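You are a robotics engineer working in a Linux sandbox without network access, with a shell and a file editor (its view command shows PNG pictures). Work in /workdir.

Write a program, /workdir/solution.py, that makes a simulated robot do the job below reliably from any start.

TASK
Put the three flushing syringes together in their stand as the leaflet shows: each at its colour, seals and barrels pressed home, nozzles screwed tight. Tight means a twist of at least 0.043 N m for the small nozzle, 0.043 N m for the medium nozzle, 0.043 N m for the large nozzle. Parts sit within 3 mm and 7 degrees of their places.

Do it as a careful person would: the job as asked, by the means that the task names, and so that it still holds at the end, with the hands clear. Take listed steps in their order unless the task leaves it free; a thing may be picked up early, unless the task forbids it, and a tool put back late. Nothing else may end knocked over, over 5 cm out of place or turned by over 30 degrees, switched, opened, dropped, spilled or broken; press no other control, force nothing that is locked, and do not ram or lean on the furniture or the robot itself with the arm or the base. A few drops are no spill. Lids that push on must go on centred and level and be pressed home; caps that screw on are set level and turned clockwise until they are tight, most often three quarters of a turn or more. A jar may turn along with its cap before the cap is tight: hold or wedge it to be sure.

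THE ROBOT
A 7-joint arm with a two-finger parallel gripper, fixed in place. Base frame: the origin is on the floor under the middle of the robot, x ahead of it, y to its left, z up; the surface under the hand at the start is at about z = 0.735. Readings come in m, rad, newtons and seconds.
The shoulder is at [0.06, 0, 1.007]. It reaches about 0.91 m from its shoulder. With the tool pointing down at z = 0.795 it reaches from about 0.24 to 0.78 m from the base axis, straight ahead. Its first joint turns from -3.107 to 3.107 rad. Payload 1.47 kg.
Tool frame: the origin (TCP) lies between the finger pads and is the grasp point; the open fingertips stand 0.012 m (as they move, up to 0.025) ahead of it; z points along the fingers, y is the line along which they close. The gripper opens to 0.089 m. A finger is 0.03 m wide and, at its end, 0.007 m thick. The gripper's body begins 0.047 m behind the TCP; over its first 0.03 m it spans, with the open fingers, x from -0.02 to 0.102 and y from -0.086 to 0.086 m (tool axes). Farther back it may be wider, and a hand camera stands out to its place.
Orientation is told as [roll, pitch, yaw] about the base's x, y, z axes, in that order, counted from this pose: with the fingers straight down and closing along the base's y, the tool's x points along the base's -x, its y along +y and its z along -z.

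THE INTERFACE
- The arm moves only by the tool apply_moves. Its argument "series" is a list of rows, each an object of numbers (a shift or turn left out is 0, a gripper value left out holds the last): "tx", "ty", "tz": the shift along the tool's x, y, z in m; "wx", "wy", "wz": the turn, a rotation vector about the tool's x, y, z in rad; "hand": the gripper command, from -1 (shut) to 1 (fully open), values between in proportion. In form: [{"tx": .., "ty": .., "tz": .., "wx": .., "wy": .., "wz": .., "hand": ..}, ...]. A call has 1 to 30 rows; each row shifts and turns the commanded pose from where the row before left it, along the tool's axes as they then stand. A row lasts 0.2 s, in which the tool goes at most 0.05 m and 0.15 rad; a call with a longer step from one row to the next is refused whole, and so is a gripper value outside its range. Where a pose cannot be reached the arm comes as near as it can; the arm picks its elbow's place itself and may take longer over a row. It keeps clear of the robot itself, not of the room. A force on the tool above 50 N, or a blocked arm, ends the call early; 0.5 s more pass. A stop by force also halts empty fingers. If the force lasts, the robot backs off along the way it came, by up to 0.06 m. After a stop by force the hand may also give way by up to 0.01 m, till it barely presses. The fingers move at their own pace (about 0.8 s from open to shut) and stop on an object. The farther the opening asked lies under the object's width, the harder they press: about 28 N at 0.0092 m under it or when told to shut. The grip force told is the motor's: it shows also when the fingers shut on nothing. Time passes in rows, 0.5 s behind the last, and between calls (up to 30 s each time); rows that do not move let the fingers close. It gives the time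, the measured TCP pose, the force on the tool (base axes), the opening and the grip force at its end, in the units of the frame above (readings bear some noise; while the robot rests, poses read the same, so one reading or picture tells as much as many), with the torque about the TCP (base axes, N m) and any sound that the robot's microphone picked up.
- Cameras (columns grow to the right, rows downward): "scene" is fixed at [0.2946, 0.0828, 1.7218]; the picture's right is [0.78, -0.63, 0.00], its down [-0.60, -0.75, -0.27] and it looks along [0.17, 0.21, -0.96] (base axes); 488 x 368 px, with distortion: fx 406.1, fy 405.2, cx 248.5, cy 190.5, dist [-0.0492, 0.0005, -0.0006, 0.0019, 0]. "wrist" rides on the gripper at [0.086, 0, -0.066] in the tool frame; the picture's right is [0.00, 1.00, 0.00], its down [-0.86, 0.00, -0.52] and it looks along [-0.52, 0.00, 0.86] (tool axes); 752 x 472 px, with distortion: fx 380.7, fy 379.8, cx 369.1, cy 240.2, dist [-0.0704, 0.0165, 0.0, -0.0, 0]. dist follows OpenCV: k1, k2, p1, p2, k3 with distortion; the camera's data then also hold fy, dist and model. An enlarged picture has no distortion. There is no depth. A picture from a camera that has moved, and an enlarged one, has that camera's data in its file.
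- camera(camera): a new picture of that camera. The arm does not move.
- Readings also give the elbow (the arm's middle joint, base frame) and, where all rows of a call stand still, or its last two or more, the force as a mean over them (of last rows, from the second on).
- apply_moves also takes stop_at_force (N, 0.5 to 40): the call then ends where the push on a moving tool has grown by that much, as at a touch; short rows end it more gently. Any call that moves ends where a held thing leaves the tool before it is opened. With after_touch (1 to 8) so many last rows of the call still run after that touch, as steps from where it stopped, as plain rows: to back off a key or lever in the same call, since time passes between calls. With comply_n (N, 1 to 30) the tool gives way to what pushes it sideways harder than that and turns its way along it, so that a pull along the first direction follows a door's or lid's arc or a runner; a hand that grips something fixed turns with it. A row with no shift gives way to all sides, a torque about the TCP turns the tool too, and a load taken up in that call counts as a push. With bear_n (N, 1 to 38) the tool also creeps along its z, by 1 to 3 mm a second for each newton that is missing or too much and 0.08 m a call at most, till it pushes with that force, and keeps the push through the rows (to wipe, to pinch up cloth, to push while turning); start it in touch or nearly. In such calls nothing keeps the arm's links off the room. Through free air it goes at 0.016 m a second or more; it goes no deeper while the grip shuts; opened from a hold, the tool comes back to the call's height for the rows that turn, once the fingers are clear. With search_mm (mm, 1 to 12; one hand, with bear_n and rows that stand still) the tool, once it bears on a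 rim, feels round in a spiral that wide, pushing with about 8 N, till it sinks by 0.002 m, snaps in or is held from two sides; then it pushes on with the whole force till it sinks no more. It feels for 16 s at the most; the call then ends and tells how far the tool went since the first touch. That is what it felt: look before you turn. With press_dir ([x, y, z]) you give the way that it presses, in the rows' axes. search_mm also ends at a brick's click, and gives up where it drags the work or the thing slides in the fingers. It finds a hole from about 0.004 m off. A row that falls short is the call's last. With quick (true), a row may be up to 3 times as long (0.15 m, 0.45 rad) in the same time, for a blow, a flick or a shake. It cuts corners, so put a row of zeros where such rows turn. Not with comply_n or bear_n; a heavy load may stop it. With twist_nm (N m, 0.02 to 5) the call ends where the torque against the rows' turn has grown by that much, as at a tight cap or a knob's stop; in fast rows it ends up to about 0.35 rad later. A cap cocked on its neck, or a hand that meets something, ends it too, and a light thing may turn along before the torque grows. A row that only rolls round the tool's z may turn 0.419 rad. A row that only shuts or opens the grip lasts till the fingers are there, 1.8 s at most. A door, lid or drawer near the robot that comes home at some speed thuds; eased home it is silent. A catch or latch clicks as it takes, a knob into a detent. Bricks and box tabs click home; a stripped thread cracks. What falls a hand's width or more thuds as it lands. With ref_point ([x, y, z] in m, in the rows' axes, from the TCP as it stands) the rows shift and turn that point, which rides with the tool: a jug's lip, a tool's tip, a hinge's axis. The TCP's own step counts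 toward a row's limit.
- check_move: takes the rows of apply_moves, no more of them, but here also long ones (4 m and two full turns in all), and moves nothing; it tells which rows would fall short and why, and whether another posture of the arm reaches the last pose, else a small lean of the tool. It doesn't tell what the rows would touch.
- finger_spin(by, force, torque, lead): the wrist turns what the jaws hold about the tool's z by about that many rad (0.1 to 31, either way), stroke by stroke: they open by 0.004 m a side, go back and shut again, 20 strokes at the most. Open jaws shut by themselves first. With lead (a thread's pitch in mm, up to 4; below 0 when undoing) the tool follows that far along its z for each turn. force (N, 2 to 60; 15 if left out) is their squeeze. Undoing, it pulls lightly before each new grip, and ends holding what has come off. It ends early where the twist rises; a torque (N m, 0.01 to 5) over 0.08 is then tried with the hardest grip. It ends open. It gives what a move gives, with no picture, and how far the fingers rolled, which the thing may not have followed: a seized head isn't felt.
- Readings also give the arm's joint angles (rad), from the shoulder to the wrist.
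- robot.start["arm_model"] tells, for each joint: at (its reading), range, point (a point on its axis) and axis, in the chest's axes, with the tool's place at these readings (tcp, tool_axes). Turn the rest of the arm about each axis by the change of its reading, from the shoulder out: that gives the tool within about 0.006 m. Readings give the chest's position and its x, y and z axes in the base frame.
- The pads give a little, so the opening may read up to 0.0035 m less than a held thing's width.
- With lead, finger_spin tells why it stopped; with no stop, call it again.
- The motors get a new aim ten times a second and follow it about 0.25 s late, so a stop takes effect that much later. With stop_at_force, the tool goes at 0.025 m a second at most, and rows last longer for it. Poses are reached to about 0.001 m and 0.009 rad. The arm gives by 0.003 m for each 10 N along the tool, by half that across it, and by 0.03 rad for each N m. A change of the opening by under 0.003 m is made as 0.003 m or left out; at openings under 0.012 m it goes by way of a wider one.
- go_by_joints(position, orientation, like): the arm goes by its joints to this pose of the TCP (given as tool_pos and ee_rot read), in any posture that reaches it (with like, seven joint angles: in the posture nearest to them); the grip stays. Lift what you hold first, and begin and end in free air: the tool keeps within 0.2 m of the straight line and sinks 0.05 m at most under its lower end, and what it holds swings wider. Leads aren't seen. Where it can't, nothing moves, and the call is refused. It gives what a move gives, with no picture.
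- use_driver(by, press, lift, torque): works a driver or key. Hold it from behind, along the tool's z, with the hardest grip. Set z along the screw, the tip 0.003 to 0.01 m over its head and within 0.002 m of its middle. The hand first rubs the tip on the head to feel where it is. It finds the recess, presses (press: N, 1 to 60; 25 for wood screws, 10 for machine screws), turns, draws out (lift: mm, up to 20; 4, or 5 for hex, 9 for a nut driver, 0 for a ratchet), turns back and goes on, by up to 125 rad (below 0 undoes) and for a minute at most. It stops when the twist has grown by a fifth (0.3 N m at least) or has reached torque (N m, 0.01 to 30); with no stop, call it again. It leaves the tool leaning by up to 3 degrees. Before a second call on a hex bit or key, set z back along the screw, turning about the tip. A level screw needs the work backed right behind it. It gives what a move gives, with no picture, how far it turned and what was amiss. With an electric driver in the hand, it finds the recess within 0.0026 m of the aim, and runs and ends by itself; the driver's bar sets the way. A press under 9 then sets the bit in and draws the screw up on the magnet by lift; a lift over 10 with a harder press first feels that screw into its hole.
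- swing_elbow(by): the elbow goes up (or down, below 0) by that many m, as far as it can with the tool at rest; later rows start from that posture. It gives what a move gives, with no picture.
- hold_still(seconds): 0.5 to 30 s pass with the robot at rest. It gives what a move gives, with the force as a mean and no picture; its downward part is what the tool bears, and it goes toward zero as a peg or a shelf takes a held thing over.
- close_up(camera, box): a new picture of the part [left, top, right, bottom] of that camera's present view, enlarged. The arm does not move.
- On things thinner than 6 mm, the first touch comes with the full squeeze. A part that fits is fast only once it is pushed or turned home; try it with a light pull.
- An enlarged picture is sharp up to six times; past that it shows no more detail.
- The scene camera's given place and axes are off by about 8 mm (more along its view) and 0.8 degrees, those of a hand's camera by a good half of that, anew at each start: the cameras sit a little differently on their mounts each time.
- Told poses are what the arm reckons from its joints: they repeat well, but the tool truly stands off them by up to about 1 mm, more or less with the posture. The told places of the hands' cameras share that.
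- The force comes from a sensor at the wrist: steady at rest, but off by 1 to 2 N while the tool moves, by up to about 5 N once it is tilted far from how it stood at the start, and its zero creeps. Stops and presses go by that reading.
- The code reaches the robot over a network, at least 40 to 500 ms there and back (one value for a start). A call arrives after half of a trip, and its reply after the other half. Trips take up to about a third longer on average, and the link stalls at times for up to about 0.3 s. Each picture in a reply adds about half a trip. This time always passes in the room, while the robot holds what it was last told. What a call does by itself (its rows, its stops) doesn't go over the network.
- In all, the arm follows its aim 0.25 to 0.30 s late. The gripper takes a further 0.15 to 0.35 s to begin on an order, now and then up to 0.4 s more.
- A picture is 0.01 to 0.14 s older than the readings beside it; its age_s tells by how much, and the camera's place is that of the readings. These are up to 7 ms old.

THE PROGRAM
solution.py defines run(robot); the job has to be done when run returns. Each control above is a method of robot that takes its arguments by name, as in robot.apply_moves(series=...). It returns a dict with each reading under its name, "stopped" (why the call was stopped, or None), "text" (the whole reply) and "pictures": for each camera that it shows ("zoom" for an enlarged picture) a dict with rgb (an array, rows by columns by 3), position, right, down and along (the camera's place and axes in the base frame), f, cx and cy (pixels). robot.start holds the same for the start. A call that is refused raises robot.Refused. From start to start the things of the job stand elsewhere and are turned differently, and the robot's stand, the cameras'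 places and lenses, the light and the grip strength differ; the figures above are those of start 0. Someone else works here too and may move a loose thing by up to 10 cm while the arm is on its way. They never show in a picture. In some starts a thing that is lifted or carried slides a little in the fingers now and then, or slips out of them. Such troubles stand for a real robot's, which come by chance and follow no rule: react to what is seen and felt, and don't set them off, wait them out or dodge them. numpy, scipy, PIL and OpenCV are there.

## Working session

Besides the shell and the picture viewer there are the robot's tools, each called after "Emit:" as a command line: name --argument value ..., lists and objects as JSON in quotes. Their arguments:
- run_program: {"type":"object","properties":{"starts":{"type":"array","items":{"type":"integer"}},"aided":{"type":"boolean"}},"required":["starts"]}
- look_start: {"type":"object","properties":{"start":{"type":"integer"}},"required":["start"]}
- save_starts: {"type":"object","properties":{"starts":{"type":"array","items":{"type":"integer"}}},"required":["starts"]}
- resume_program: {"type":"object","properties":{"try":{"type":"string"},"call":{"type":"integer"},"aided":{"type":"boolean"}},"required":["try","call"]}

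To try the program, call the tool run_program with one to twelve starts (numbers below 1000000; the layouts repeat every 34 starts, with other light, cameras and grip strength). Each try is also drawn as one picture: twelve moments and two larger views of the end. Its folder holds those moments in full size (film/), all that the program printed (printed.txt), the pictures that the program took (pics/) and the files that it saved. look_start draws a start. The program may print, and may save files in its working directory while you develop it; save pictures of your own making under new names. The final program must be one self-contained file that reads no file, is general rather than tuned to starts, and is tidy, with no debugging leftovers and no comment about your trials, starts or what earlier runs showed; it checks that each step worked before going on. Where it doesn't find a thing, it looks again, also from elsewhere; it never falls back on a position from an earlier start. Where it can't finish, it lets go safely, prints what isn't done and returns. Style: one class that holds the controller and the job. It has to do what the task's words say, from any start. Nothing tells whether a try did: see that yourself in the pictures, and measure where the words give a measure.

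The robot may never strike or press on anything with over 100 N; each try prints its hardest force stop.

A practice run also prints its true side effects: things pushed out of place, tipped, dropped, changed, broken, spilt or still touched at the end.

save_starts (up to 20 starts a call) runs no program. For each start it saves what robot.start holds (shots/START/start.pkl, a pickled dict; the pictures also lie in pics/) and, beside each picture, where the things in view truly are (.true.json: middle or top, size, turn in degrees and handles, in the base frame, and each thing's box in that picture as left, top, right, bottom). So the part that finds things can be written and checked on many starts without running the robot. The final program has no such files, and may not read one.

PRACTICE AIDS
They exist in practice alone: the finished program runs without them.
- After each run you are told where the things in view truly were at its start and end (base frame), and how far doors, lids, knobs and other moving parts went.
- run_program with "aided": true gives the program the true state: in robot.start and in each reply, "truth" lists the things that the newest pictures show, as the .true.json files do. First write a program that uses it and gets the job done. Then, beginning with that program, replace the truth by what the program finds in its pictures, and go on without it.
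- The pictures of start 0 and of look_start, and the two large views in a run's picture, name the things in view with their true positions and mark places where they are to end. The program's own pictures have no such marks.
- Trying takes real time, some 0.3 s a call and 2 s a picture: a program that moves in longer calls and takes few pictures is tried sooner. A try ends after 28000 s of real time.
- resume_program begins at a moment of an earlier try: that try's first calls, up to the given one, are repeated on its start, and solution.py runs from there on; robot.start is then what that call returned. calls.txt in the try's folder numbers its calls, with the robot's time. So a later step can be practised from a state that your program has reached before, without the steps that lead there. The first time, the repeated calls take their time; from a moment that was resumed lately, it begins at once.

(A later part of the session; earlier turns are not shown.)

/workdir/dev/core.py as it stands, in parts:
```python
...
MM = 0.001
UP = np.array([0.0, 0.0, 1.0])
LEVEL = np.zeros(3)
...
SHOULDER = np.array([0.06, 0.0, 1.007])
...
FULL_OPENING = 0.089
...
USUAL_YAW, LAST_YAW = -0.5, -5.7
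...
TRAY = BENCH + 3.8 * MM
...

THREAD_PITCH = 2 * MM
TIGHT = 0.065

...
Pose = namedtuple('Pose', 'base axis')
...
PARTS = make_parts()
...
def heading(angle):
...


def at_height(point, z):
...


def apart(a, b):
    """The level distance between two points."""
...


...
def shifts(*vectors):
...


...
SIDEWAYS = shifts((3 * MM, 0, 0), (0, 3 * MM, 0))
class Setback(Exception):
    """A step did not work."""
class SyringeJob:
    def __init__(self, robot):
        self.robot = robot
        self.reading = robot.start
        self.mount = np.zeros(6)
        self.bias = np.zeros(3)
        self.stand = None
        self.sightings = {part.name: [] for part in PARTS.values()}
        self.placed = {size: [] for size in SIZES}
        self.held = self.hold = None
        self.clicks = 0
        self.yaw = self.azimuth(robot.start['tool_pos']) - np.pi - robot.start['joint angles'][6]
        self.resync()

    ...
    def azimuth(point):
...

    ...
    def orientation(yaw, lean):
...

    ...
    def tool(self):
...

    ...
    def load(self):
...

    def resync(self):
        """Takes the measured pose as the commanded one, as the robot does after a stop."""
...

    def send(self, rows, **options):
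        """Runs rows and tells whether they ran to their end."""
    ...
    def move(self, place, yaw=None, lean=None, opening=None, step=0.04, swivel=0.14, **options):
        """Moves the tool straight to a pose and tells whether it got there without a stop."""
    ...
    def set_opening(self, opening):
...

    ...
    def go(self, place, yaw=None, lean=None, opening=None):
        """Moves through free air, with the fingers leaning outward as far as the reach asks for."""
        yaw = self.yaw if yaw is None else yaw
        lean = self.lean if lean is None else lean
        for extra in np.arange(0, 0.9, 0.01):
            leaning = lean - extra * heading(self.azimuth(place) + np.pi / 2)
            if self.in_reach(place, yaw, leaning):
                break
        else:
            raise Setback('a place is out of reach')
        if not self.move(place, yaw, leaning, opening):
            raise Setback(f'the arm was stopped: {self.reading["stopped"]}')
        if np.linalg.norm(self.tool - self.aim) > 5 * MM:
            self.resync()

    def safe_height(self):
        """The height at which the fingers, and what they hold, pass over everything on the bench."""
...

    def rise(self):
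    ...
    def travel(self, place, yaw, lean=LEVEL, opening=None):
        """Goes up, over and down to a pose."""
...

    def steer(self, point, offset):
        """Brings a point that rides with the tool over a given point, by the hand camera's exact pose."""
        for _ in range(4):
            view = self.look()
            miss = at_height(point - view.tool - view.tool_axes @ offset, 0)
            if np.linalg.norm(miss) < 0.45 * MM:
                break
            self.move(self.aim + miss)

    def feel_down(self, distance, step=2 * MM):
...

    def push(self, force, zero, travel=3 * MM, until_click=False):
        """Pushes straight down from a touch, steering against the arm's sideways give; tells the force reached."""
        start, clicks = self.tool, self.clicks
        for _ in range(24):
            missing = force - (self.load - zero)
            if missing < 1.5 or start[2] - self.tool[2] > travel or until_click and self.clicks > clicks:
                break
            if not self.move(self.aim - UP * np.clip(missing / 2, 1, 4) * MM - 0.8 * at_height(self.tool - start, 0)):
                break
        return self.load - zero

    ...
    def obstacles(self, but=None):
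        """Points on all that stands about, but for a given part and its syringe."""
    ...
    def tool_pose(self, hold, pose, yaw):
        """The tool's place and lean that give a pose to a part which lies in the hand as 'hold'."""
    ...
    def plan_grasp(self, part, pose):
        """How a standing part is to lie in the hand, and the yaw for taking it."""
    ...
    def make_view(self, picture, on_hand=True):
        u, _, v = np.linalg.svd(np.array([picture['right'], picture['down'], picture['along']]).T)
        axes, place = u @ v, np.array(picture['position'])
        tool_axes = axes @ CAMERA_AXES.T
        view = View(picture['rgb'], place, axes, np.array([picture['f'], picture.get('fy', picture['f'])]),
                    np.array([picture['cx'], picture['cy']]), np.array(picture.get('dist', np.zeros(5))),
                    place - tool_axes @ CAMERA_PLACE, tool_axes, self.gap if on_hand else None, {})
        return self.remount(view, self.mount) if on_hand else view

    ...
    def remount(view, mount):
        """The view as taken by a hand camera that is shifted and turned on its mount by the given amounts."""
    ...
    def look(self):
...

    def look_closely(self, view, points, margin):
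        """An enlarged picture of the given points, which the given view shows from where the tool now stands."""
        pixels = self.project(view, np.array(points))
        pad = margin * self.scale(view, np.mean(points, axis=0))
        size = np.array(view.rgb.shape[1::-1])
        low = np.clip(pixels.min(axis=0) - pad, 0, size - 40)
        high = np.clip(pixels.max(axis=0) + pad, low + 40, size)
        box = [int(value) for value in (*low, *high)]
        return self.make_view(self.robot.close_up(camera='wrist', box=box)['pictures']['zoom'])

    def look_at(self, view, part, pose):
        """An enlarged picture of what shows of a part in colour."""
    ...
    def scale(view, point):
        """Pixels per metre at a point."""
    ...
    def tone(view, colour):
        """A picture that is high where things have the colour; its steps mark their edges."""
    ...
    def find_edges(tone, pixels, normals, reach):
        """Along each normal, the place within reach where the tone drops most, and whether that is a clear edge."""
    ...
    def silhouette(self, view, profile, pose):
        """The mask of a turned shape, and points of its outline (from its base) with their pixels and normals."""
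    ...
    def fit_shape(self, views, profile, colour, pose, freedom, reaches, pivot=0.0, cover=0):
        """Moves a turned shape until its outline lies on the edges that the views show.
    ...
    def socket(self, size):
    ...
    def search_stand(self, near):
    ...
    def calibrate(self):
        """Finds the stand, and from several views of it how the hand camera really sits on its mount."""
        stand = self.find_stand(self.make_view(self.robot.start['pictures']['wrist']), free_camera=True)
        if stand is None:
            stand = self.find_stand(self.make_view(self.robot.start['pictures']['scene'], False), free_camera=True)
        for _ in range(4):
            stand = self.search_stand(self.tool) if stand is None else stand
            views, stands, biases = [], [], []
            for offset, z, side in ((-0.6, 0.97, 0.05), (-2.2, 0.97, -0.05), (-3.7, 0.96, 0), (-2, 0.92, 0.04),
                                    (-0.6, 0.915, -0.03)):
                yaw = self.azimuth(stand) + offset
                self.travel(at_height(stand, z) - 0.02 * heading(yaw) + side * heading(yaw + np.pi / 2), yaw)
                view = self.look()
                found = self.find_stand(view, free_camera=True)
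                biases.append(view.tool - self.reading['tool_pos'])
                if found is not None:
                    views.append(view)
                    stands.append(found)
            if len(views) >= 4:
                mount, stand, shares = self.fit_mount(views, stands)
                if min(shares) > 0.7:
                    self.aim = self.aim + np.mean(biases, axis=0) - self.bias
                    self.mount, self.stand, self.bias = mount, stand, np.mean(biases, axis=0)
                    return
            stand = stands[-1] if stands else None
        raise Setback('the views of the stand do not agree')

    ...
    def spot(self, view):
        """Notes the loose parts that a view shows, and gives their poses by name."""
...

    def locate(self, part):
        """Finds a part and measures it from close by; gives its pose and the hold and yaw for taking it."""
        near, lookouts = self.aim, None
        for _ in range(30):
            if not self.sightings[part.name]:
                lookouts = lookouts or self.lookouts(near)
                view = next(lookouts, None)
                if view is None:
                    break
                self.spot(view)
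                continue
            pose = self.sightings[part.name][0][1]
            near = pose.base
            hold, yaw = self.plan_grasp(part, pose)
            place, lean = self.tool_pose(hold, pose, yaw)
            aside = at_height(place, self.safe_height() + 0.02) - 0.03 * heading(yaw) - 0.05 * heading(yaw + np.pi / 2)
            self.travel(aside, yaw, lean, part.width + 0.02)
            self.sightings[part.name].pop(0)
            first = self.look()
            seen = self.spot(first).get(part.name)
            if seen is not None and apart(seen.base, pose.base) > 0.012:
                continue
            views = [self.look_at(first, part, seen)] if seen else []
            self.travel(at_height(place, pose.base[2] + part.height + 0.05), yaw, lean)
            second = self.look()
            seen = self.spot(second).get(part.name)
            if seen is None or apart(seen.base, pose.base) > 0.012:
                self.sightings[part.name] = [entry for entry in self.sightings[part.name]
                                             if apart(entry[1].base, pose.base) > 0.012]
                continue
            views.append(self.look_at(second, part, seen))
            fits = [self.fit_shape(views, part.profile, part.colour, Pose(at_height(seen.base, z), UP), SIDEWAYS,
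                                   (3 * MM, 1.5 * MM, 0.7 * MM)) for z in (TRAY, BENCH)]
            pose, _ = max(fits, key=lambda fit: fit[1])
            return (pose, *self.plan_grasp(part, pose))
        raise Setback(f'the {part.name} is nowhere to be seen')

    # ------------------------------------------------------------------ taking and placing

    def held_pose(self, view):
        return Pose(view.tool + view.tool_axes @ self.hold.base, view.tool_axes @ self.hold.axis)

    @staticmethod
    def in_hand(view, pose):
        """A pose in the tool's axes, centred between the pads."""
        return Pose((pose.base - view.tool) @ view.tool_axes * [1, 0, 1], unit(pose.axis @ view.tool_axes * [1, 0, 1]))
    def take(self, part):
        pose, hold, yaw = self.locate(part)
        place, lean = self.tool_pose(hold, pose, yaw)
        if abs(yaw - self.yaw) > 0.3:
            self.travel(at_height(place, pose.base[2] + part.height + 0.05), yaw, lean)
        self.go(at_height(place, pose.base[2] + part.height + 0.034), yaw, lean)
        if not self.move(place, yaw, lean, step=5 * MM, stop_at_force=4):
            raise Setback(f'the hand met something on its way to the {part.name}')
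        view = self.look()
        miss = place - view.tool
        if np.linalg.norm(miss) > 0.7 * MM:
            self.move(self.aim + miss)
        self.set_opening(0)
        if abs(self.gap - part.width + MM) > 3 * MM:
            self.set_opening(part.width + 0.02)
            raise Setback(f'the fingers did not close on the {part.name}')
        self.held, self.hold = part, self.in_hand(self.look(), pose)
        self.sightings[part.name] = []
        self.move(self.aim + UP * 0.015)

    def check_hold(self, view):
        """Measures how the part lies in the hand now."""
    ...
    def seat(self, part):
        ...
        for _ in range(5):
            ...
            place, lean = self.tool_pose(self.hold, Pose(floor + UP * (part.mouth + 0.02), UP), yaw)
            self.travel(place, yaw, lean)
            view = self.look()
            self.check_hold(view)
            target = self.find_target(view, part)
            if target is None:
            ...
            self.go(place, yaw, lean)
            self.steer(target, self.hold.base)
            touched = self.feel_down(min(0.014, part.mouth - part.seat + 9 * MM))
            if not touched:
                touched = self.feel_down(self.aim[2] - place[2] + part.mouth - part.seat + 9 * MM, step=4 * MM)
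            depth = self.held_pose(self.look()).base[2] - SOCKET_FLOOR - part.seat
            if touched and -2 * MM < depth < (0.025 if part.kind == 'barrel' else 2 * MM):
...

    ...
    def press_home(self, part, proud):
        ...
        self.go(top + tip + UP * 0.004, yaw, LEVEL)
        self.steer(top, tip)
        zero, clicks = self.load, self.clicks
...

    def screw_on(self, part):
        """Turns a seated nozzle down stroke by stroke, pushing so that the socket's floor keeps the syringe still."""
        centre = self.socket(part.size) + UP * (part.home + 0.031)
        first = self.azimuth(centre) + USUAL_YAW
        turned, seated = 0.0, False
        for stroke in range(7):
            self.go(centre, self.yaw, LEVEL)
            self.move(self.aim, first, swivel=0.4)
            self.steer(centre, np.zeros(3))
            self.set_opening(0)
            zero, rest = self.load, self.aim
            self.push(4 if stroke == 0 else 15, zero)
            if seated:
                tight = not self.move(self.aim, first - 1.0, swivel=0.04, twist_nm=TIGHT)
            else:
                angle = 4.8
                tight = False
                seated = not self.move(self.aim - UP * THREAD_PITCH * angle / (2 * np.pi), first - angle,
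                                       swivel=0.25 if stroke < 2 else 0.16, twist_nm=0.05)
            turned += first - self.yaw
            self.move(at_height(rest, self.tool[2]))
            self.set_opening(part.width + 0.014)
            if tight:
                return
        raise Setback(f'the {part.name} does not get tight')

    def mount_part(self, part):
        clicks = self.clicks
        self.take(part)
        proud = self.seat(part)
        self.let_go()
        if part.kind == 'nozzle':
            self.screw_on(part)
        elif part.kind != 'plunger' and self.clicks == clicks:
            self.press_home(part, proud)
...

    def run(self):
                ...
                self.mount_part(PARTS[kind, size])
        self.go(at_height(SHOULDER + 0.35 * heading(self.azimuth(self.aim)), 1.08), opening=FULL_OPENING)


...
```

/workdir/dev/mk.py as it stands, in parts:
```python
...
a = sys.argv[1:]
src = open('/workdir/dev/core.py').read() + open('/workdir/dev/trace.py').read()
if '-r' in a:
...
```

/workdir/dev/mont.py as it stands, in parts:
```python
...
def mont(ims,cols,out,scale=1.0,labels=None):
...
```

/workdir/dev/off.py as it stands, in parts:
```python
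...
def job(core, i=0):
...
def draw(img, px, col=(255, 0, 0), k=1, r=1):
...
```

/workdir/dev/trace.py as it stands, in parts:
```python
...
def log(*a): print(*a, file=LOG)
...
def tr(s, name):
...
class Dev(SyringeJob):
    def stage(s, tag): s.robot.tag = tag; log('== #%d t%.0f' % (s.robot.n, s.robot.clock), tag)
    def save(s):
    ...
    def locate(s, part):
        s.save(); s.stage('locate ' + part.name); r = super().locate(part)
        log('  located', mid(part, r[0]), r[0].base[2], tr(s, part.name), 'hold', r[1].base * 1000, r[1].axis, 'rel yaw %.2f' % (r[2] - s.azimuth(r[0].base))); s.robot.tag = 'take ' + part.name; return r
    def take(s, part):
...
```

```bash
cd /workdir && cat >> dev/off.py <<'EOF'
import os, re
def pics(run):
    """picture records of a run, each with its path"""
    L = pickle.load(open(f'/workdir/runs/{run}/log.pkl', 'rb'))['pics']
    fs = sorted((f for f in glob.glob(f'/workdir/runs/{run}/pics/*.png') if not os.path.basename(f).startswith('000_')), key=lambda f: int(os.path.basename(f).split('_')[0]))
    fs = fs[len(fs) - len(L):]
    for p, f in zip(L, fs): p['path'] = f
    return L
def view(core, j, p):
    rgb = np.array(Image.open(p['path']).convert('RGB')); assert int(rgb.sum()) == p['sum'], p['path']
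    j.mount = p['mount']; j.stand = p['stand']; j.reading = dict(j.reading, finger_gap=p['gap'])
    byname = {q.name: q for q in core.PARTS.values()}
    j.held = byname.get(p['held']); j.hold = p['hold'] and core.Pose(*p['hold']); j.placed = {z: [byname[n] for n in l] for z, l in p['placed'].items()}
    return j.make_view(dict(p['pic'], rgb=rgb), p['cam'] != 'scene')
def true(p, name):
    for t in p['truth'] or []:
        if t['name'] == name: return t
EOF
cat > dev/t_z.py <<'EOF'
import off, core, numpy as np, sys
from core import *
np.set_printoptions(precision=2, suppress=True, linewidth=200)
j = off.job(core); byname = {q.name: q for q in PARTS.values()}
for run in sys.argv[1:]:
    L = off.pics(run); out = []
    for i, p in enumerate(L):
        if p['tag'].startswith('take') and L[i-1]['tag'].startswith('locate'):
            part = byname[p['tag'][5:]]; zs = [q for q in L[i-4:i] if q['cam'] == 'zoom' and q['tag'] == L[i-1]['tag']]
            t = off.true(p, part.name)
            if not t: continue
            vs = [off.view(core, j, q) for q in zs]
            pose = Pose(at_height(t['centre'], TRAY - 2 * MM), UP)
            pose, q = j.fit_shape(vs, part.profile, part.colour, pose, SIDEWAYS + shifts(UP * 5 * MM), (3 * MM, 1.5 * MM, 0.7 * MM, 0.5 * MM))
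            out.append('%s%s %d %+.1f q%.2f' % (part.kind[0], part.size[0], len(vs), (pose.base[2] - TRAY) * 1000, q))
    print(run, ' | '.join(out))
EOF
cd dev && python3 t_z.py 017_start0 020_start1 020_start2 020_start3 020_start4
```

```text
017_start0 ps 2 -0.6 q0.93 | pm 2 +0.1 q0.88 | pl 2 +0.3 q0.93 | ss 2 +0.4 q1.00 | sm 2 +1.0 q1.00 | sl 2 -0.1 q0.99 | bs 2 +0.2 q0.63
020_start1 ps 2 -0.1 q0.83 | ps 2 +0.6 q0.72 | pm 2 +0.3 q0.90 | pl 2 -0.2 q0.93 | pl 2 -0.8 q0.91 | sm 2 +0.9 q0.65 | bm 2 +0.7 q0.71 | nm 2 -0.3 q0.76
020_start2 ps 2 +1.2 q0.73 | pm 2 +0.6 q0.83 | pl 2 +0.4 q0.92 | ss 2 +2.0 q0.51 | sm 2 +1.5 q0.46 | sl 2 +1.1 q0.87 | bs 2 +1.9 q0.51 | bm 2 +1.1 q0.59 | bl 2 +0.3 q0.72 | ns 2 +3.2 q0.47 | nm 2 +2.8 q0.47 | nl 2 +1.4 q0.53
020_start3 ps 2 +0.2 q0.86 | pm 2 +0.4 q0.85 | pl 2 -0.3 q0.97 | ss 2 +1.1 q0.70 | sm 2 +1.0 q0.71 | sl 2 +0.9 q0.62 | bs 2 +1.7 q0.54 | bm 2 +2.5 q0.53 | bl 2 +1.4 q0.59 | ns 2 +1.7 q0.57 | nm 2 +2.3 q0.52 | nl 2 +1.4 q0.57
020_start4 ps 2 -1.3 q0.93 | pm 2 -1.5 q0.97 | pm 2 -1.3 q0.94 | pl 2 -0.8 q0.88 | pl 2 +1.2 q0.70 | sl 2 +0.9 q0.56 | bl 2 +2.7 q0.63 | nl 2 +2.2 q0.48
```

```bash
cd /workdir/dev && cat > t_ov.py <<'EOF'
import off, core, numpy as np, sys, cv2
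from core import *
from mont import mont
j = off.job(core); byname = {q.name: q for q in PARTS.values()}
run = sys.argv[1]; L = off.pics(run); ims = []
for i, p in enumerate(L):
    if p['tag'].startswith('take') and L[i-1]['tag'].startswith('locate') and p['tag'][5:] in sys.argv[2:]:
        part = byname[p['tag'][5:]]; zs = [q for q in L[i-4:i] if q['cam'] == 'zoom' and q['tag'] == L[i-1]['tag']]
        t = off.true(p, part.name); vs = [off.view(core, j, q) for q in zs]
        pose, q = j.fit_shape(vs, part.profile, part.colour, Pose(at_height(t['centre'], TRAY), UP), SIDEWAYS, (3 * MM, 1.5 * MM, 0.7 * MM, 0.5 * MM))
        for v in vs:
            im = v.rgb[..., ::-1].copy(); _, _, px, n = j.silhouette(v, part.profile, pose)
            off.draw(im, px, (0, 0, 255)); e, c = j.find_edges(j.tone(v, part.colour), px, n, 0.7 * MM * j.scale(v, pose.base)); off.draw(im, e[c], (0, 255, 255))
            print(im.shape, j.scale(v, pose.base) * MM, np.median(((e - px) * n).sum(1)[c]) / j.scale(v, pose.base) * 1000)
            k = 520 / max(im.shape[:2]); ims.append(cv2.resize(im, None, fx=k, fy=k, interpolation=cv2.INTER_AREA))
mont(ims, 4, '/tmp/ov.png')
EOF
python3 t_ov.py 020_start2 'small nozzle' 'small seal' 'small barrel' 'large plunger'
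```

```text
(472, 752, 3) 2.9569527685554475 -0.0539443904939616
(472, 752, 3) 3.035016202475033 -0.10431952674011379
(472, 752, 3) 9.423295138727818 0.06018514596971064
(472, 752, 3) 8.871558761151837 0.0682651148443883
(472, 752, 3) 7.908100329750816 -0.04184612797875061
(472, 752, 3) 7.965874658004519 -0.06821302890746088
(472, 752, 3) 7.836838732013303 0.044964825520514694
(472, 752, 3) 6.845754560223011 -0.03294661248047336
```

View /tmp/ov.png

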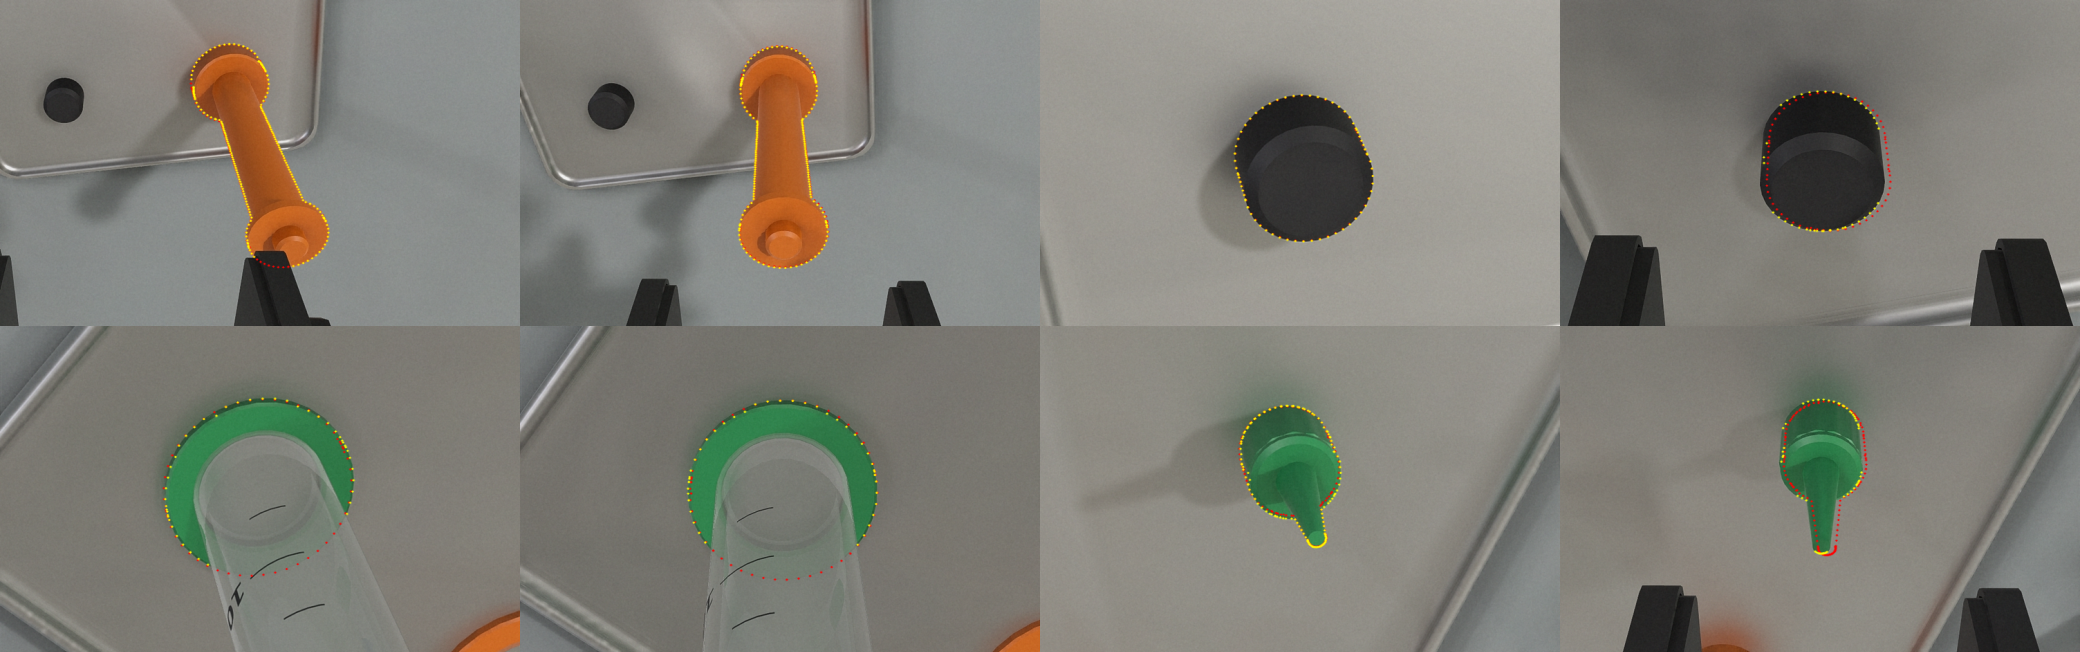

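```bash
cd /workdir/dev && cat > t_z2.py <<'EOF'
import off, core, numpy as np, sys
from core import *
np.set_printoptions(precision=2, suppress=True, linewidth=200, sign='+', floatmode='fixed')
j = off.job(core); byname = {q.name: q for q in PARTS.values()}
for run in sys.argv[1:]:
    L = off.pics(run); print(run)
    for i, p in enumerate(L):
        if p['tag'].startswith('take') and L[i-1]['tag'].startswith('locate'):
            part = byname[p['tag'][5:]]; zs = [q for q in L[i-4:i] if q['tag'] == L[i-1]['tag']]
            t = off.true(p, part.name)
            if not t or len(zs) < 4: continue
            vs = [off.view(core, j, q) for q in zs]; ps = []
            for v in vs:
                pose, q = j.fit_shape([v], part.profile, part.colour, Pose(at_height(t['centre'], TRAY), UP), SIDEWAYS, (3 * MM, 1.5 * MM, 0.7 * MM, 0.5 * MM))
                ps.append(pose.base)
            A = vs[-1].tool_axes
            print('%-14s' % part.name, [((b - ps[-1]) @ A * 1000)[:2] for b in ps[:-1]], 'true', ((at_height(t['centre'], TRAY) - ps[-1]) @ A * 1000)[:2], 'move', (vs[0].tool - vs[-1].tool) @ A * 1000, 'settle', (vs[0].tool - vs[1].tool) * 1000, (vs[2].tool - vs[3].tool) * 1000, [q['pic'].get('age_s') for q in zs])
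EOF
python3 t_z2.py 020_start2 020_start3 017_start0 | sed 's/array//g'
```

```text
020_start2
small plunger  [([-0.16, +0.37]), ([-0.39, +0.60]), ([+0.06, -0.11])] true [+0.05 -0.05] move [+30.53 -49.12 -44.06] settle [-0.11 +0.01 -0.10] [-0.03 -0.14 -0.46] [0.029, 0.014, 0.04, 0.039]
medium plunger [([-0.08, +0.15]), ([-0.08, +0.37]), ([+0.10, -0.12])] true [-0.51 -0.31] move [+31.08 -49.37 -32.57] settle [-0.57 -0.07 -0.05] [+0.10 -0.01 -0.01] [0.035, 0.041, 0.025, 0.037]
large plunger  [([+0.64, +0.01]), ([+0.35, +0.16]), ([+0.19, -0.03])] true [-0.22 +0.05] move [+29.55 -50.61 -20.63] settle [-0.01 -0.11 -0.01] [-0.09 +0.11 +0.12] [0.032, 0.038, 0.034, 0.016]
small seal     [([+0.07, +0.75]), ([-0.08, +0.95]), ([+0.20, -0.11])] true [-0.90 +0.59] move [ +30.09  -49.60 -134.65] settle [+0.19 +0.33 +0.21] [+0.00 +0.00 +0.10] [0.026, 0.034, 0.026, 0.035]
medium seal    [([+0.45, +0.93]), ([+0.04, +0.94]), ([+0.20, -0.11])] true [-0.27 +0.06] move [ +29.80  -49.70 -135.93] settle [-0.01 +0.38 +0.14] [+0.16 +0.09 +0.15] [0.04, 0.023, 0.019, 0.035]
large seal     [([+0.39, +0.26]), ([+0.18, +0.46]), ([+0.23, -0.17])] true [+0.04 +0.38] move [ +30.45  -50.68 -134.35] settle [-0.01 -0.12 -0.03] [+0.01 +0.02 +0.12] [0.044, 0.046, 0.021, 0.027]
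small barrel   [([+0.26, +0.10]), ([+0.17, +0.47]), ([-0.01, -0.19])] true [-0.61 +0.14] move [+29.42 -50.10 -57.71] settle [-0.20 -0.69 -0.50] [+0.15 +0.01 +0.16] [0.024, 0.033, 0.028, 0.034]
medium barrel  [([-0.60, -0.07]), ([-0.45, +0.34]), ([+0.04, -0.19])] true [-1.46 -0.31] move [+19.64 -49.87 -52.32] settle [+0.04 -0.26 -0.20] [-0.00 -0.00 -0.00] [0.032, 0.025, 0.027, 0.029]
large barrel   [([+0.16, -0.37]), ([-0.22, -0.01]), ([+0.10, -0.22])] true [-0.88 +0.08] move [+29.20 -49.66 -33.70] settle [+0.18 -0.20 +0.28] [+0.10 -0.11 -0.00] [0.042, 0.041, 0.02, 0.046]
small nozzle   [([-0.34, +0.93]), ([-0.41, +0.93]), ([+0.13, -0.01])] true [-0.69 -0.52] move [ +30.39  -49.90 -130.45] settle [+0.22 -0.15 +0.33] [-0.10 +0.00 +0.00] [0.039, 0.039, 0.047, 0.046]
medium nozzle  [([-0.45, +0.52]), ([-0.57, +0.78]), ([+0.04, -0.13])] true [-1.65 +0.25] move [ +29.95  -50.73 -136.33] settle [-0.02 -0.24 -0.13] [-0.26 +0.22 -0.38] [0.021, 0.028, 0.037, 0.047]
large nozzle   [([-0.34, +0.17]), ([-0.46, +0.44]), ([+0.04, -0.13])] true [-0.81 +0.73] move [ +16.11  -49.45 -149.86] settle [-0.10 +0.11 -0.00] [-0.01 +0.00 -0.01] [0.028, 0.031, 0.031, 0.034]
020_start3
small plunger  [([-0.29, +0.08]), ([-0.42, +0.20]), ([+0.34, -0.20])] true [+0.54 +0.41] move [+29.85 -50.69 -44.07] settle [+0.12 +0.01 +0.13] [-0.00 +0.07 +0.07] [0.037, 0.021, 0.023, 0.024]
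medium plunger [([-0.61, +0.49]), ([-0.55, +0.26]), ([+0.21, -0.07])] true [+0.08 +0.74] move [+29.94 -49.05 -33.78] settle [-0.73 +0.14 +0.20] [-0.02 +0.08 -0.14] [0.038, 0.039, 0.021, 0.029]
large plunger  [([+0.01, +0.44]), ([-0.32, -0.00]), ([-0.01, -0.11])] true [+0.78 +0.39] move [+29.90 -49.95 -20.63] settle [+0.30 +0.07 +0.08] [+0.29 +0.47 +0.79] [0.04, 0.018, 0.035, 0.024]
small seal     [([-0.65, +0.22]), ([-0.55, +0.46]), ([+0.01, -0.16])] true [+0.31 -0.11] move [ +29.02  -48.40 -135.23] settle [-0.34 +0.57 +0.21] [-0.01 -0.05 -0.35] [0.034, 0.022, 0.03, 0.029]
medium seal    [([-0.36, +0.22]), ([-0.54, +0.48]), ([+0.12, -0.20])] true [+0.03 +0.31] move [ +29.03  -49.52 -134.94] settle [-0.10 +0.12 +0.11] [-0.13 -0.02 -0.35] [0.026, 0.021, 0.029, 0.038]
large seal     [([-0.47, +0.41]), ([-0.69, +0.69]), ([+0.48, -0.28])] true [+0.54 +1.11] move [ +30.44  -49.43 -135.12] settle [-0.04 -0.98 -0.62] [-0.16 -0.07 -0.31] [0.046, 0.045, 0.036, 0.016]
small barrel   [([-0.39, -0.23]), ([-0.50, +0.26]), ([-0.01, -0.33])] true [+1.47 -0.50] move [+28.82 -50.85 -58.56] settle [+0.34 -0.50 +0.13] [-0.16 -0.11 -0.36] [0.029, 0.014, 0.028, 0.041]
medium barrel  [([-0.43, +0.46]), ([-0.60, +0.59]), ([-0.00, -0.20])] true [+1.29 +0.01] move [+30.02 -50.19 -47.43] settle [-0.07 +0.01 -0.17] [-0.17 -0.02 -0.58] [0.036, 0.031, 0.046, 0.021]
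large barrel   [([-0.52, -0.52]), ([-0.59, +0.11]), ([+0.35, -0.27])] true [+1.40 -0.04] move [+29.19 -50.43 -33.86] settle [+0.09 -0.32 -0.38] [+0.21 -0.22 +0.12] [0.033, 0.032, 0.02, 0.019]
small nozzle   [([-0.48, -0.08]), ([-0.68, +0.34]), ([+0.18, -0.17])] true [+1.51 +0.63] move [ +29.49  -50.76 -131.41] settle [+0.02 -0.05 -0.01] [-0.11 +0.11 -0.01] [0.022, 0.015, 0.018, 0.044]
medium nozzle  [([-0.66, +0.17]), ([-0.61, +0.56]), ([+0.31, -0.23])] true [+1.54 -0.05] move [ +30.11  -50.63 -135.92] settle [-0.02 -0.36 -0.14] [-0.07 -0.03 -0.18] [0.035, 0.045, 0.025, 0.025]
large nozzle   [([-0.39, -0.11]), ([-0.55, +0.37]), ([+0.24, -0.15])] true [+1.58 +0.13] move [ +30.28  -51.47 -146.45] settle [-0.12 +0.14 -0.56] [-0.19 +0.11 +0.42] [0.034, 0.027, 0.015, 0.028]
017_start0
small plunger  [([+0.08, -0.26]), ([-0.09, -0.11]), ([+0.25, -0.07])] true [+0.82 -0.83] move [+30.06 -48.97 -44.47] settle [-0.10 +0.03 +0.13] [-0.11 -0.02 -0.23] [0.032, 0.03, 0.041, 0.039]
medium plunger [([-0.06, -0.06]), ([-0.33, +0.28]), ([+0.19, -0.16])] true [+0.92 -0.82] move [+29.82 -49.83 -33.75] settle [+0.07 -0.05 -0.09] [+0.09 +0.08 -0.12] [0.035, 0.033, 0.023, 0.034]
large plunger  [([+0.04, +0.14]), ([-0.13, +0.32]), ([+0.16, -0.15])] true [+0.73 -0.67] move [+30.38 -49.71 -20.12] settle [-0.27 +0.17 +0.68] [-0.01 +0.12 +0.10] [0.024, 0.022, 0.038, 0.046]
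small seal     [([-0.05, -0.14]), ([+0.21, -0.02]), ([+0.06, -0.12])] true [+1.77 -1.33] move [ +30.85  -49.67 -135.56] settle [-0.15 +0.30 -0.16] [-0.14 -0.03 -0.47] [0.024, 0.028, 0.019, 0.033]
medium seal    [([+0.06, -0.02]), ([+0.25, +0.32]), ([+0.01, -0.16])] true [+1.43 -1.46] move [ +29.58  -49.33 -135.71] settle [+0.10 +0.00 +0.01] [+0.12 +0.10 +0.03] [0.044, 0.018, 0.046, 0.03]
large seal     [([-0.31, -0.35]), ([-0.23, -0.03]), ([+0.08, -0.15])] true [+0.42 -1.16] move [ +29.76  -48.84 -136.43] settle [+0.22 +0.11 +0.99] [-0.04 -0.03 -0.27] [0.016, 0.037, 0.038, 0.016]
small barrel   [([-0.14, -0.20]), ([-0.10, -0.00]), ([+0.05, -0.21])] true [+0.12 -1.71] move [+29.99 -50.06 -58.01] settle [+0.02 -0.00 +0.23] [-0.01 +0.00 -0.12] [0.034, 0.028, 0.042, 0.039]
```

```bash
cd /workdir && python3 - <<'EOF'
s=open('dev/core.py').read()
def rep(a,b,n=1):
    global s
    assert s.count(a)>=1, a
    s=s.replace(a,b)
def between(a,b,new):
    global s
    i=s.index(a); k=s.index(b,i); s=s[:i]+new+s[k:]
rep("np.array([picture['cx'], picture['cy']]), np.array(picture.get('dist', np.zeros(5))),","np.array([picture['cx'], picture['cy']]) - 0.5, np.array(picture.get('dist', np.zeros(5))),")
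rep("""        self.yaw = self.azimuth(robot.start['tool_pos']) - np.pi - robot.start['joint angles'][6]
""","""        self.yaw = 0.0
""")
rep("""        if np.linalg.norm(self.tool - self.aim) > 5 * MM:
            self.resync()
""","""        if np.linalg.norm(self.tool - self.aim) > 8 * MM:
            self.resync()
            raise Setback('the arm fell short of a place')

    def unfold(self, azimuth):
        \"\"\"Brings the arm, near the robot, into the upright posture from which all joints have room both ways.\"\"\"
        place, yaw = at_height(SHOULDER + 0.38 * heading(azimuth), 1.05), azimuth + USUAL_YAW
        self.reading = self.robot.go_by_joints(position=place.tolist(), orientation=[0, 0, float(yaw)],
                                               like=[float(azimuth), -0.2, 0, 2.0, 0, 1.35, -np.pi - USUAL_YAW])
        self.yaw = yaw
        self.resync()

    def retreat(self):
        self.rise()
        self.go(at_height(SHOULDER + 0.38 * heading(self.azimuth(self.aim)), 1.05), lean=LEVEL)

    def pause(self):
        \"\"\"Lets the arm come to rest.\"\"\"
        self.send([{}, {}])
""")
between("    def steer(self","    def push(self",'''    def steer(self, point, offset, tolerance):
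        """Brings a point that rides with the tool over a given point, by the hand camera's exact pose."""
        for _ in range(4):
            self.pause()
            view = self.look()
            miss = at_height(point - view.tool - view.tool_axes @ offset, 0)
            if np.linalg.norm(miss) < tolerance:
                break
            self.move(self.aim + miss)
        return view

    def feel_down(self, distance, step=2 * MM, force=3.5):
        """Goes down until something is touched, by the distance at most; tells whether there was a touch."""
        return not self.move(self.aim - UP * distance, step=step, stop_at_force=force)

''')
rep("""        for _ in range(4):
            stand = self.search_stand(self.tool) if stand is None else stand
""","""        self.unfold(self.azimuth(self.tool if stand is None else stand))
        for _ in range(4):
            stand = self.search_stand(self.tool) if stand is None else stand
""")
rep("""+ side * heading(yaw + np.pi / 2), yaw)
                view = self.look()""","""+ side * heading(yaw + np.pi / 2), yaw)
                self.pause()
                view = self.look()""")
between("    def locate(self","    # ------------------------------------------------------------------ taking",'''    def locate(self, part):
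        """Finds a part and measures it from close by; gives its pose and the hold and yaw for taking it."""
        near, lookouts = self.aim, None
        for _ in range(30):
            if not self.sightings[part.name]:
                lookouts = lookouts or self.lookouts(near)
                view = next(lookouts, None)
                if view is None:
                    break
                self.spot(view)
                continue
            pose = self.sightings[part.name][0][1]
            near = pose.base
            hold, yaw = self.plan_grasp(part, pose)
            place, lean = self.tool_pose(hold, pose, yaw)
            other_yaw = yaw + (-1.3 if yaw - self.azimuth(place) > -3 else 1.3)
            self.travel(at_height(place, self.safe_height()), other_yaw, lean, part.width + 0.02)
            self.sightings[part.name].pop(0)
            view = self.look()
            seen = self.spot(view).get(part.name)
            if seen is None or apart(seen.base, pose.base) > 0.012:
                continue
            self.go(at_height(place, self.viewing_height(part, seen)), other_yaw, lean)
            views = []
            for view_yaw in (other_yaw, yaw):
                self.move(self.aim, view_yaw, swivel=0.3)
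                self.pause()
                views.append(self.look_at(self.foresee(view), part, seen))
            pose, share = self.fit_shape(views, part.profile, part.colour, seen, SIDEWAYS + shifts(UP * 5 * MM),
                                         (4 * MM, 2 * MM, MM, 0.6 * MM))
            if share > 0.4:
                return (pose, *self.plan_grasp(part, pose))
        raise Setback(f'the {part.name} is nowhere to be seen')

    def viewing_height(self, part, pose):
        """The least height over a part at which the hand can roll freely."""
        points = self.obstacles(part)
        distances = np.linalg.norm((points - pose.base)[:, :2], axis=1)
        return max(pose.base[2] + part.height + 0.05, points[distances < 0.08, 2].max(initial=0) + 0.04,
                   points[distances < 0.17, 2].max(initial=0) - 0.025)

''')
rep('''    def look_closely(self''','''    def foresee(self, view):
        """A view of the hand camera, moved to where the tool now stands."""
        return self.remount(view._replace(tool=self.tool, tool_axes=self.orientation(self.yaw, self.lean)), self.mount)

    def look_closely(self''')
rep("""        view = self.look()
        miss = place - view.tool
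        if np.linalg.norm(miss) > 0.7 * MM:""","""        view = self.look()
        miss = place - view.tool
        if np.linalg.norm(miss) > 5 * MM:
            self.resync()
            raise Setback(f'the hand did not get to the {part.name}')
        if np.linalg.norm(miss) > 0.7 * MM:""")
rep("""        pose, hold, yaw = self.locate(part)
""","""        if abs(self.reading['joint angles'][2]) > 1.0:
            self.retreat()
            self.unfold(self.azimuth(self.stand))
        pose, hold, yaw = self.locate(part)
""")
rep("""            self.travel(place, yaw, lean)
            view = self.look()
            self.check_hold(view)""","""            self.travel(place, yaw, lean)
            self.pause()
            view = self.look()
            self.check_hold(view)""")
rep("""            self.steer(target, self.hold.base)
            touched = self.feel_down(min(0.014, part.mouth - part.seat + 9 * MM))
            if not touched:
                touched = self.feel_down(self.aim[2] - place[2] + part.mouth - part.seat + 9 * MM, step=4 * MM)
""","""            self.steer(target, self.hold.base, 0.5 * MM)
            force = 7 if part.kind == 'barrel' else 3.5
            touched = self.feel_down(min(0.016, part.mouth - part.seat + 9 * MM), force=force)
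            if not touched:
                touched = self.feel_down(self.aim[2] - place[2] + part.mouth - part.seat + 9 * MM, 4 * MM, 4.5)
""")
rep("self.steer(top, tip)","self.steer(top, tip, 1.2 * MM)")
between("    def screw_on(self","    def mount_part(self",'''    def screw_on(self, part):
        """Turns a seated nozzle down stroke by stroke, pushing so that the socket's floor keeps the syringe still."""
        centre = self.socket(part.size) + UP * (part.home + 0.031)
        first = self.azimuth(centre) + USUAL_YAW
        turned, stops = 0.0, 0
        for _ in range(7):
            self.go(centre, self.yaw, LEVEL)
            self.move(self.aim, first, swivel=0.4)
            self.steer(centre, np.zeros(3), 0.7 * MM)
            self.set_opening(0)
            if abs(self.gap - part.width + MM) > 3 * MM:
                self.set_opening(part.width + 0.014)
                raise Setback(f'the {part.name} is not where it was put')
            zero, rest = self.load, self.aim
            while self.yaw > first - STROKE + 0.4 and stops < 3:
                self.push(4 if turned < 1 else 16 if turned < THREAD + 3 else 21, zero)
                before, angle = self.yaw, min(self.yaw - first + STROKE, 0.8 if stops else STROKE)
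                if stops:
                    free = self.move(self.aim, before - angle, swivel=0.04, twist_nm=TIGHT)
                else:
                    free = self.move(self.aim - UP * THREAD_PITCH * angle / (2 * np.pi), before - angle,
                                     swivel=0.25 if turned < 9 else 0.17, twist_nm=TIGHT)
                turned += before - self.yaw
                stops = 0 if free else stops + 1
                if not free:
                    self.move(at_height(rest, self.aim[2]), lean=LEVEL)
            self.move(at_height(rest, self.tool[2]))
            self.set_opening(part.width + 0.014)
            if stops >= 3 and turned > THREAD - 1:
                return
            stops = min(stops, 1)
        raise Setback(f'the {part.name} does not get tight')

''')
rep("THREAD_PITCH = 2 * MM\n","THREAD_PITCH, THREAD, STROKE = 2 * MM, 4 * np.pi, 4.8\n")
rep("""        self.go(at_height(SHOULDER + 0.35 * heading(self.azimuth(self.aim)), 1.08), opening=FULL_OPENING)""","""        self.retreat()""")
open('dev/core.py','w').write(s)
t=open('dev/trace.py').read()
t=t.replace("log('== #%d t%.0f' % (s.robot.n, s.robot.clock), tag)","log('== #%d t%.0f' % (s.robot.n, s.robot.clock), tag, np.array(s.reading['joint angles']))")
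t=t.replace("r[0].base[2], tr(s","'dz %.1f' % (1000 * (r[0].base[2] - TRAY)), tr(s")
open('dev/trace.py','w').write(t)
EOF
python3 dev/mk.py
```

```text
(no output)
```

Emit:
run_program --starts '[5,6,7,8]' --aided true

```text
start 5: the program ran to its end; ended at 693 s after 684 calls; force stops 0; side effects: none; picture: runs/022_start5/film.png
truly, at the start (base frame, m): syringe stand middle [0.545, 0.378, 0.745], turned -107.0 degrees; small plunger middle [0.332, 0.544, 0.789], turned -41.0 degrees; medium plunger middle [0.282, 0.488, 0.795], turned -41.0 degrees; large plunger middle [0.381, 0.6, 0.801], turned -41.0 degrees; small seal middle [0.441, 0.547, 0.745], turned -41.0 degrees; small barrel middle [0.694, 0.081, 0.788], turned -30.0 degrees; small nozzle middle [0.664, 0.185, 0.758], turned -30.0 degrees; medium seal middle [0.392, 0.491, 0.745], turned -41.0 degrees; medium barrel middle [0.769, 0.211, 0.793], turned -30.0 degrees; medium nozzle middle [0.627, 0.119, 0.758], turned -30.0 degrees; large seal middle [0.342, 0.435, 0.745], turned -41.0 degrees; large barrel middle [0.732, 0.146, 0.8], turned -30.0 degrees; large nozzle middle [0.701, 0.25, 0.758], turned -30.0 degrees; barrel tray middle [0.699, 0.165, 0.739], turned -30.0 degrees
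truly, at the end (base frame, m): syringe stand middle [0.545, 0.378, 0.745], turned -107.0 degrees; small plunger middle [0.577, 0.458, 0.793], turned -69.0 degrees; medium plunger middle [0.552, 0.376, 0.799], turned -76.0 degrees; large plunger middle [0.528, 0.294, 0.805], turned -66.0 degrees; small barrel middle [0.576, 0.458, 0.815], turned -2.0 degrees; small nozzle middle [0.577, 0.459, 0.874], turned -5.0 degrees; medium seal middle [0.552, 0.376, 0.855], turned -67.0 degrees; medium barrel middle [0.552, 0.376, 0.82], turned -15.0 degrees; medium nozzle middle [0.552, 0.376, 0.885], turned -7.0 degrees; large seal middle [0.528, 0.294, 0.868], turned -61.0 degrees; large barrel middle [0.528, 0.294, 0.827], turned -4.0 degrees; large nozzle middle [0.528, 0.294, 0.898], turned -13.0 degrees; plunger tray middle [0.362, 0.518, 0.739], turned -41.0 degrees; barrel tray middle [0.699, 0.165, 0.739], turned -30.0 degrees

start 6: the program ran to its end; ended at 95 s after 80 calls; force stops 0; side effects: none; picture: runs/022_start6/film.png
truly, at the start (base frame, m): syringe stand middle [0.549, 0.399, 0.745], turned 108.0 degrees; small plunger middle [0.308, 0.573, 0.789], turned -49.0 degrees; medium plunger middle [0.251, 0.524, 0.795], turned -49.0 degrees; large plunger middle [0.364, 0.622, 0.801], turned -49.0 degrees; small seal middle [0.417, 0.561, 0.745], turned -49.0 degrees; small barrel middle [0.706, 0.052, 0.788], turned -33.0 degrees; small nozzle middle [0.681, 0.157, 0.758], turned -33.0 degrees; medium seal middle [0.36, 0.512, 0.745], turned -49.0 degrees; medium barrel middle [0.787, 0.179, 0.793], turned -33.0 degrees; medium nozzle middle [0.64, 0.094, 0.758], turned -33.0 degrees; large seal middle [0.303, 0.463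, 0.745], turned -49.0 degrees; large barrel middle [0.746, 0.115, 0.8], turned -33.0 degrees; large nozzle middle [0.721, 0.221, 0.758], turned -33.0 degrees; plunger tray middle [0.334, 0.543, 0.739], turned -49.0 degrees
truly, at the end (base frame, m): syringe stand middle [0.549, 0.399, 0.745], turned 108.0 degrees; small plunger middle [0.567, 0.315, 0.793], turned -82.0 degrees; medium plunger middle [0.541, 0.397, 0.799], turned -84.0 degrees; large plunger middle [0.364, 0.622, 0.801], turned -49.0 degrees; small seal middle [0.417, 0.561, 0.745], turned -49.0 degrees; small barrel middle [0.706, 0.052, 0.788], turned -33.0 degrees; small nozzle middle [0.681, 0.157, 0.758], turned -33.0 degrees; medium seal middle [0.36, 0.512, 0.745], turned -49.0 degrees; medium barrel middle [0.787, 0.179, 0.793], turned -33.0 degrees; medium nozzle middle [0.64, 0.094, 0.758], turned -33.0 degrees; large seal middle [0.303, 0.463, 0.745], turned -49.0 degrees; large barrel middle [0.746, 0.115, 0.8], turned -33.0 degrees; large nozzle middle [0.721, 0.221, 0.758], turned -33.0 degrees; leaflet middle [0.806, 0.496, 0.868], turned -44.0 degrees; plunger tray middle [0.334, 0.543, 0.739], turned -49.0 degrees; barrel tray middle [0.714, 0.136, 0.739], turned -33.0 degrees
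SETBACK medium plunger the medium plunger slipped out of the fingers
(self.aim, height))
    ~~~~~~~^^^^^^^^^^^^^^^^^^^^^^^^^^^^^
  File "solution.py", line 231, in go
    raise Setback(f'the arm was stopped: {self.reading["stopped"]}')
<run_path>.Setback: the arm was stopped: stopped in row 1: the held thing left the tool; the commanded pose is now the measured one

start 7: the program ran to its end; ended at 804 s after 747 calls; force stops 0; side effects: none; picture: runs/022_start7/film.png
truly, at the start (base frame, m): syringe stand middle [0.421, 0.274, 0.745], turned 142.0 degrees; small plunger middle [0.212, 0.498, 0.789], turned -52.0 degrees; medium plunger middle [0.153, 0.452, 0.795], turned -52.0 degrees; large plunger middle [0.271, 0.545, 0.801], turned -52.0 degrees; small seal middle [0.321, 0.482, 0.745], turned -52.0 degrees; small barrel middle [0.662, 0.037, 0.788], turned -46.0 degrees; small nozzle middle [0.661, 0.145, 0.758], turned -46.0 degrees; medium seal middle [0.262, 0.435, 0.745], turned -52.0 degrees; medium barrel middle [0.769, 0.141, 0.793], turned -46.0 degrees; medium nozzle middle [0.607, 0.093, 0.758], turned -46.0 degrees; large seal middle [0.203, 0.389, 0.745], turned -52.0 degrees; large barrel middle [0.715, 0.089, 0.8], turned -46.0 degrees; large nozzle middle [0.715, 0.197, 0.758], turned -46.0 degrees; barrel tray middle [0.689, 0.116, 0.739], turned -46.0 degrees
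truly, at the end (base frame, m): syringe stand middle [0.421, 0.274, 0.745], turned 142.0 degrees; small plunger middle [0.482, 0.215, 0.793], turned -104.0 degrees; medium plunger middle [0.415, 0.267, 0.799], turned -95.0 degrees; large plunger middle [0.348, 0.32, 0.805], turned -74.0 degrees; small seal middle [0.482, 0.215, 0.844], turned -92.0 degrees; small barrel middle [0.482, 0.215, 0.815], turned -29.0 degrees; small nozzle middle [0.482, 0.215, 0.874], turned -32.0 degrees; medium seal middle [0.415, 0.267, 0.855], turned -82.0 degrees; medium barrel middle [0.415, 0.267, 0.82], turned -23.0 degrees; medium nozzle middle [0.415, 0.267, 0.885], turned -19.0 degrees; large seal middle [0.348, 0.32, 0.868], turned -74.0 degrees; large barrel middle [0.348, 0.32, 0.827], turned -8.0 degrees; large nozzle middle [0.348, 0.32, 0.898], turned -9.0 degrees; plunger tray middle [0.237, 0.467, 0.739], turned -52.0 degrees

start 8: the program ran to its end; ended at 723 s after 672 calls; force stops 0; side effects: none; picture: runs/022_start8/film.png
truly, at the start (base frame, m): syringe stand middle [0.472, 0.433, 0.745], turned 134.0 degrees; small plunger middle [0.184, 0.561, 0.789], turned -38.0 degrees; medium plunger middle [0.138, 0.502, 0.795], turned -38.0 degrees; large plunger middle [0.231, 0.62, 0.801], turned -38.0 degrees; small seal middle [0.293, 0.57, 0.745], turned -38.0 degrees; small barrel middle [0.558, 0.096, 0.788], turned -62.0 degrees; small nozzle middle [0.588, 0.2, 0.758], turned -62.0 degrees; medium seal middle [0.247, 0.511, 0.745], turned -38.0 degrees; medium barrel middle [0.691, 0.167, 0.793], turned -62.0 degrees; medium nozzle middle [0.522, 0.165, 0.758], turned -62.0 degrees; large seal middle [0.2, 0.453, 0.745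], turned -38.0 degrees; large barrel middle [0.625, 0.131, 0.8], turned -62.0 degrees; large nozzle middle [0.654, 0.236, 0.758], turned -62.0 degrees; barrel tray middle [0.607, 0.165, 0.739], turned -62.0 degrees
truly, at the end (base frame, m): syringe stand middle [0.472, 0.433, 0.745], turned 134.0 degrees; small plunger middle [0.525, 0.367, 0.793], turned -88.0 degrees; medium plunger middle [0.465, 0.427, 0.799], turned -77.0 degrees; small barrel middle [0.525, 0.367, 0.815], turned -46.0 degrees; small nozzle middle [0.525, 0.367, 0.874], turned -53.0 degrees; medium seal middle [0.465, 0.427, 0.855], turned -66.0 degrees; medium barrel middle [0.465, 0.427, 0.82], turned -35.0 degrees; medium nozzle middle [0.465, 0.427, 0.885], turned -36.0 degrees; large seal middle [0.406, 0.488, 0.868], turned -55.0 degrees; large barrel middle [0.406, 0.488, 0.827], turned -19.0 degrees; large nozzle middle [0.406, 0.488, 0.898], turned -26.0 degrees; plunger tray middle [0.215, 0.536, 0.739], turned -38.0 degrees
```

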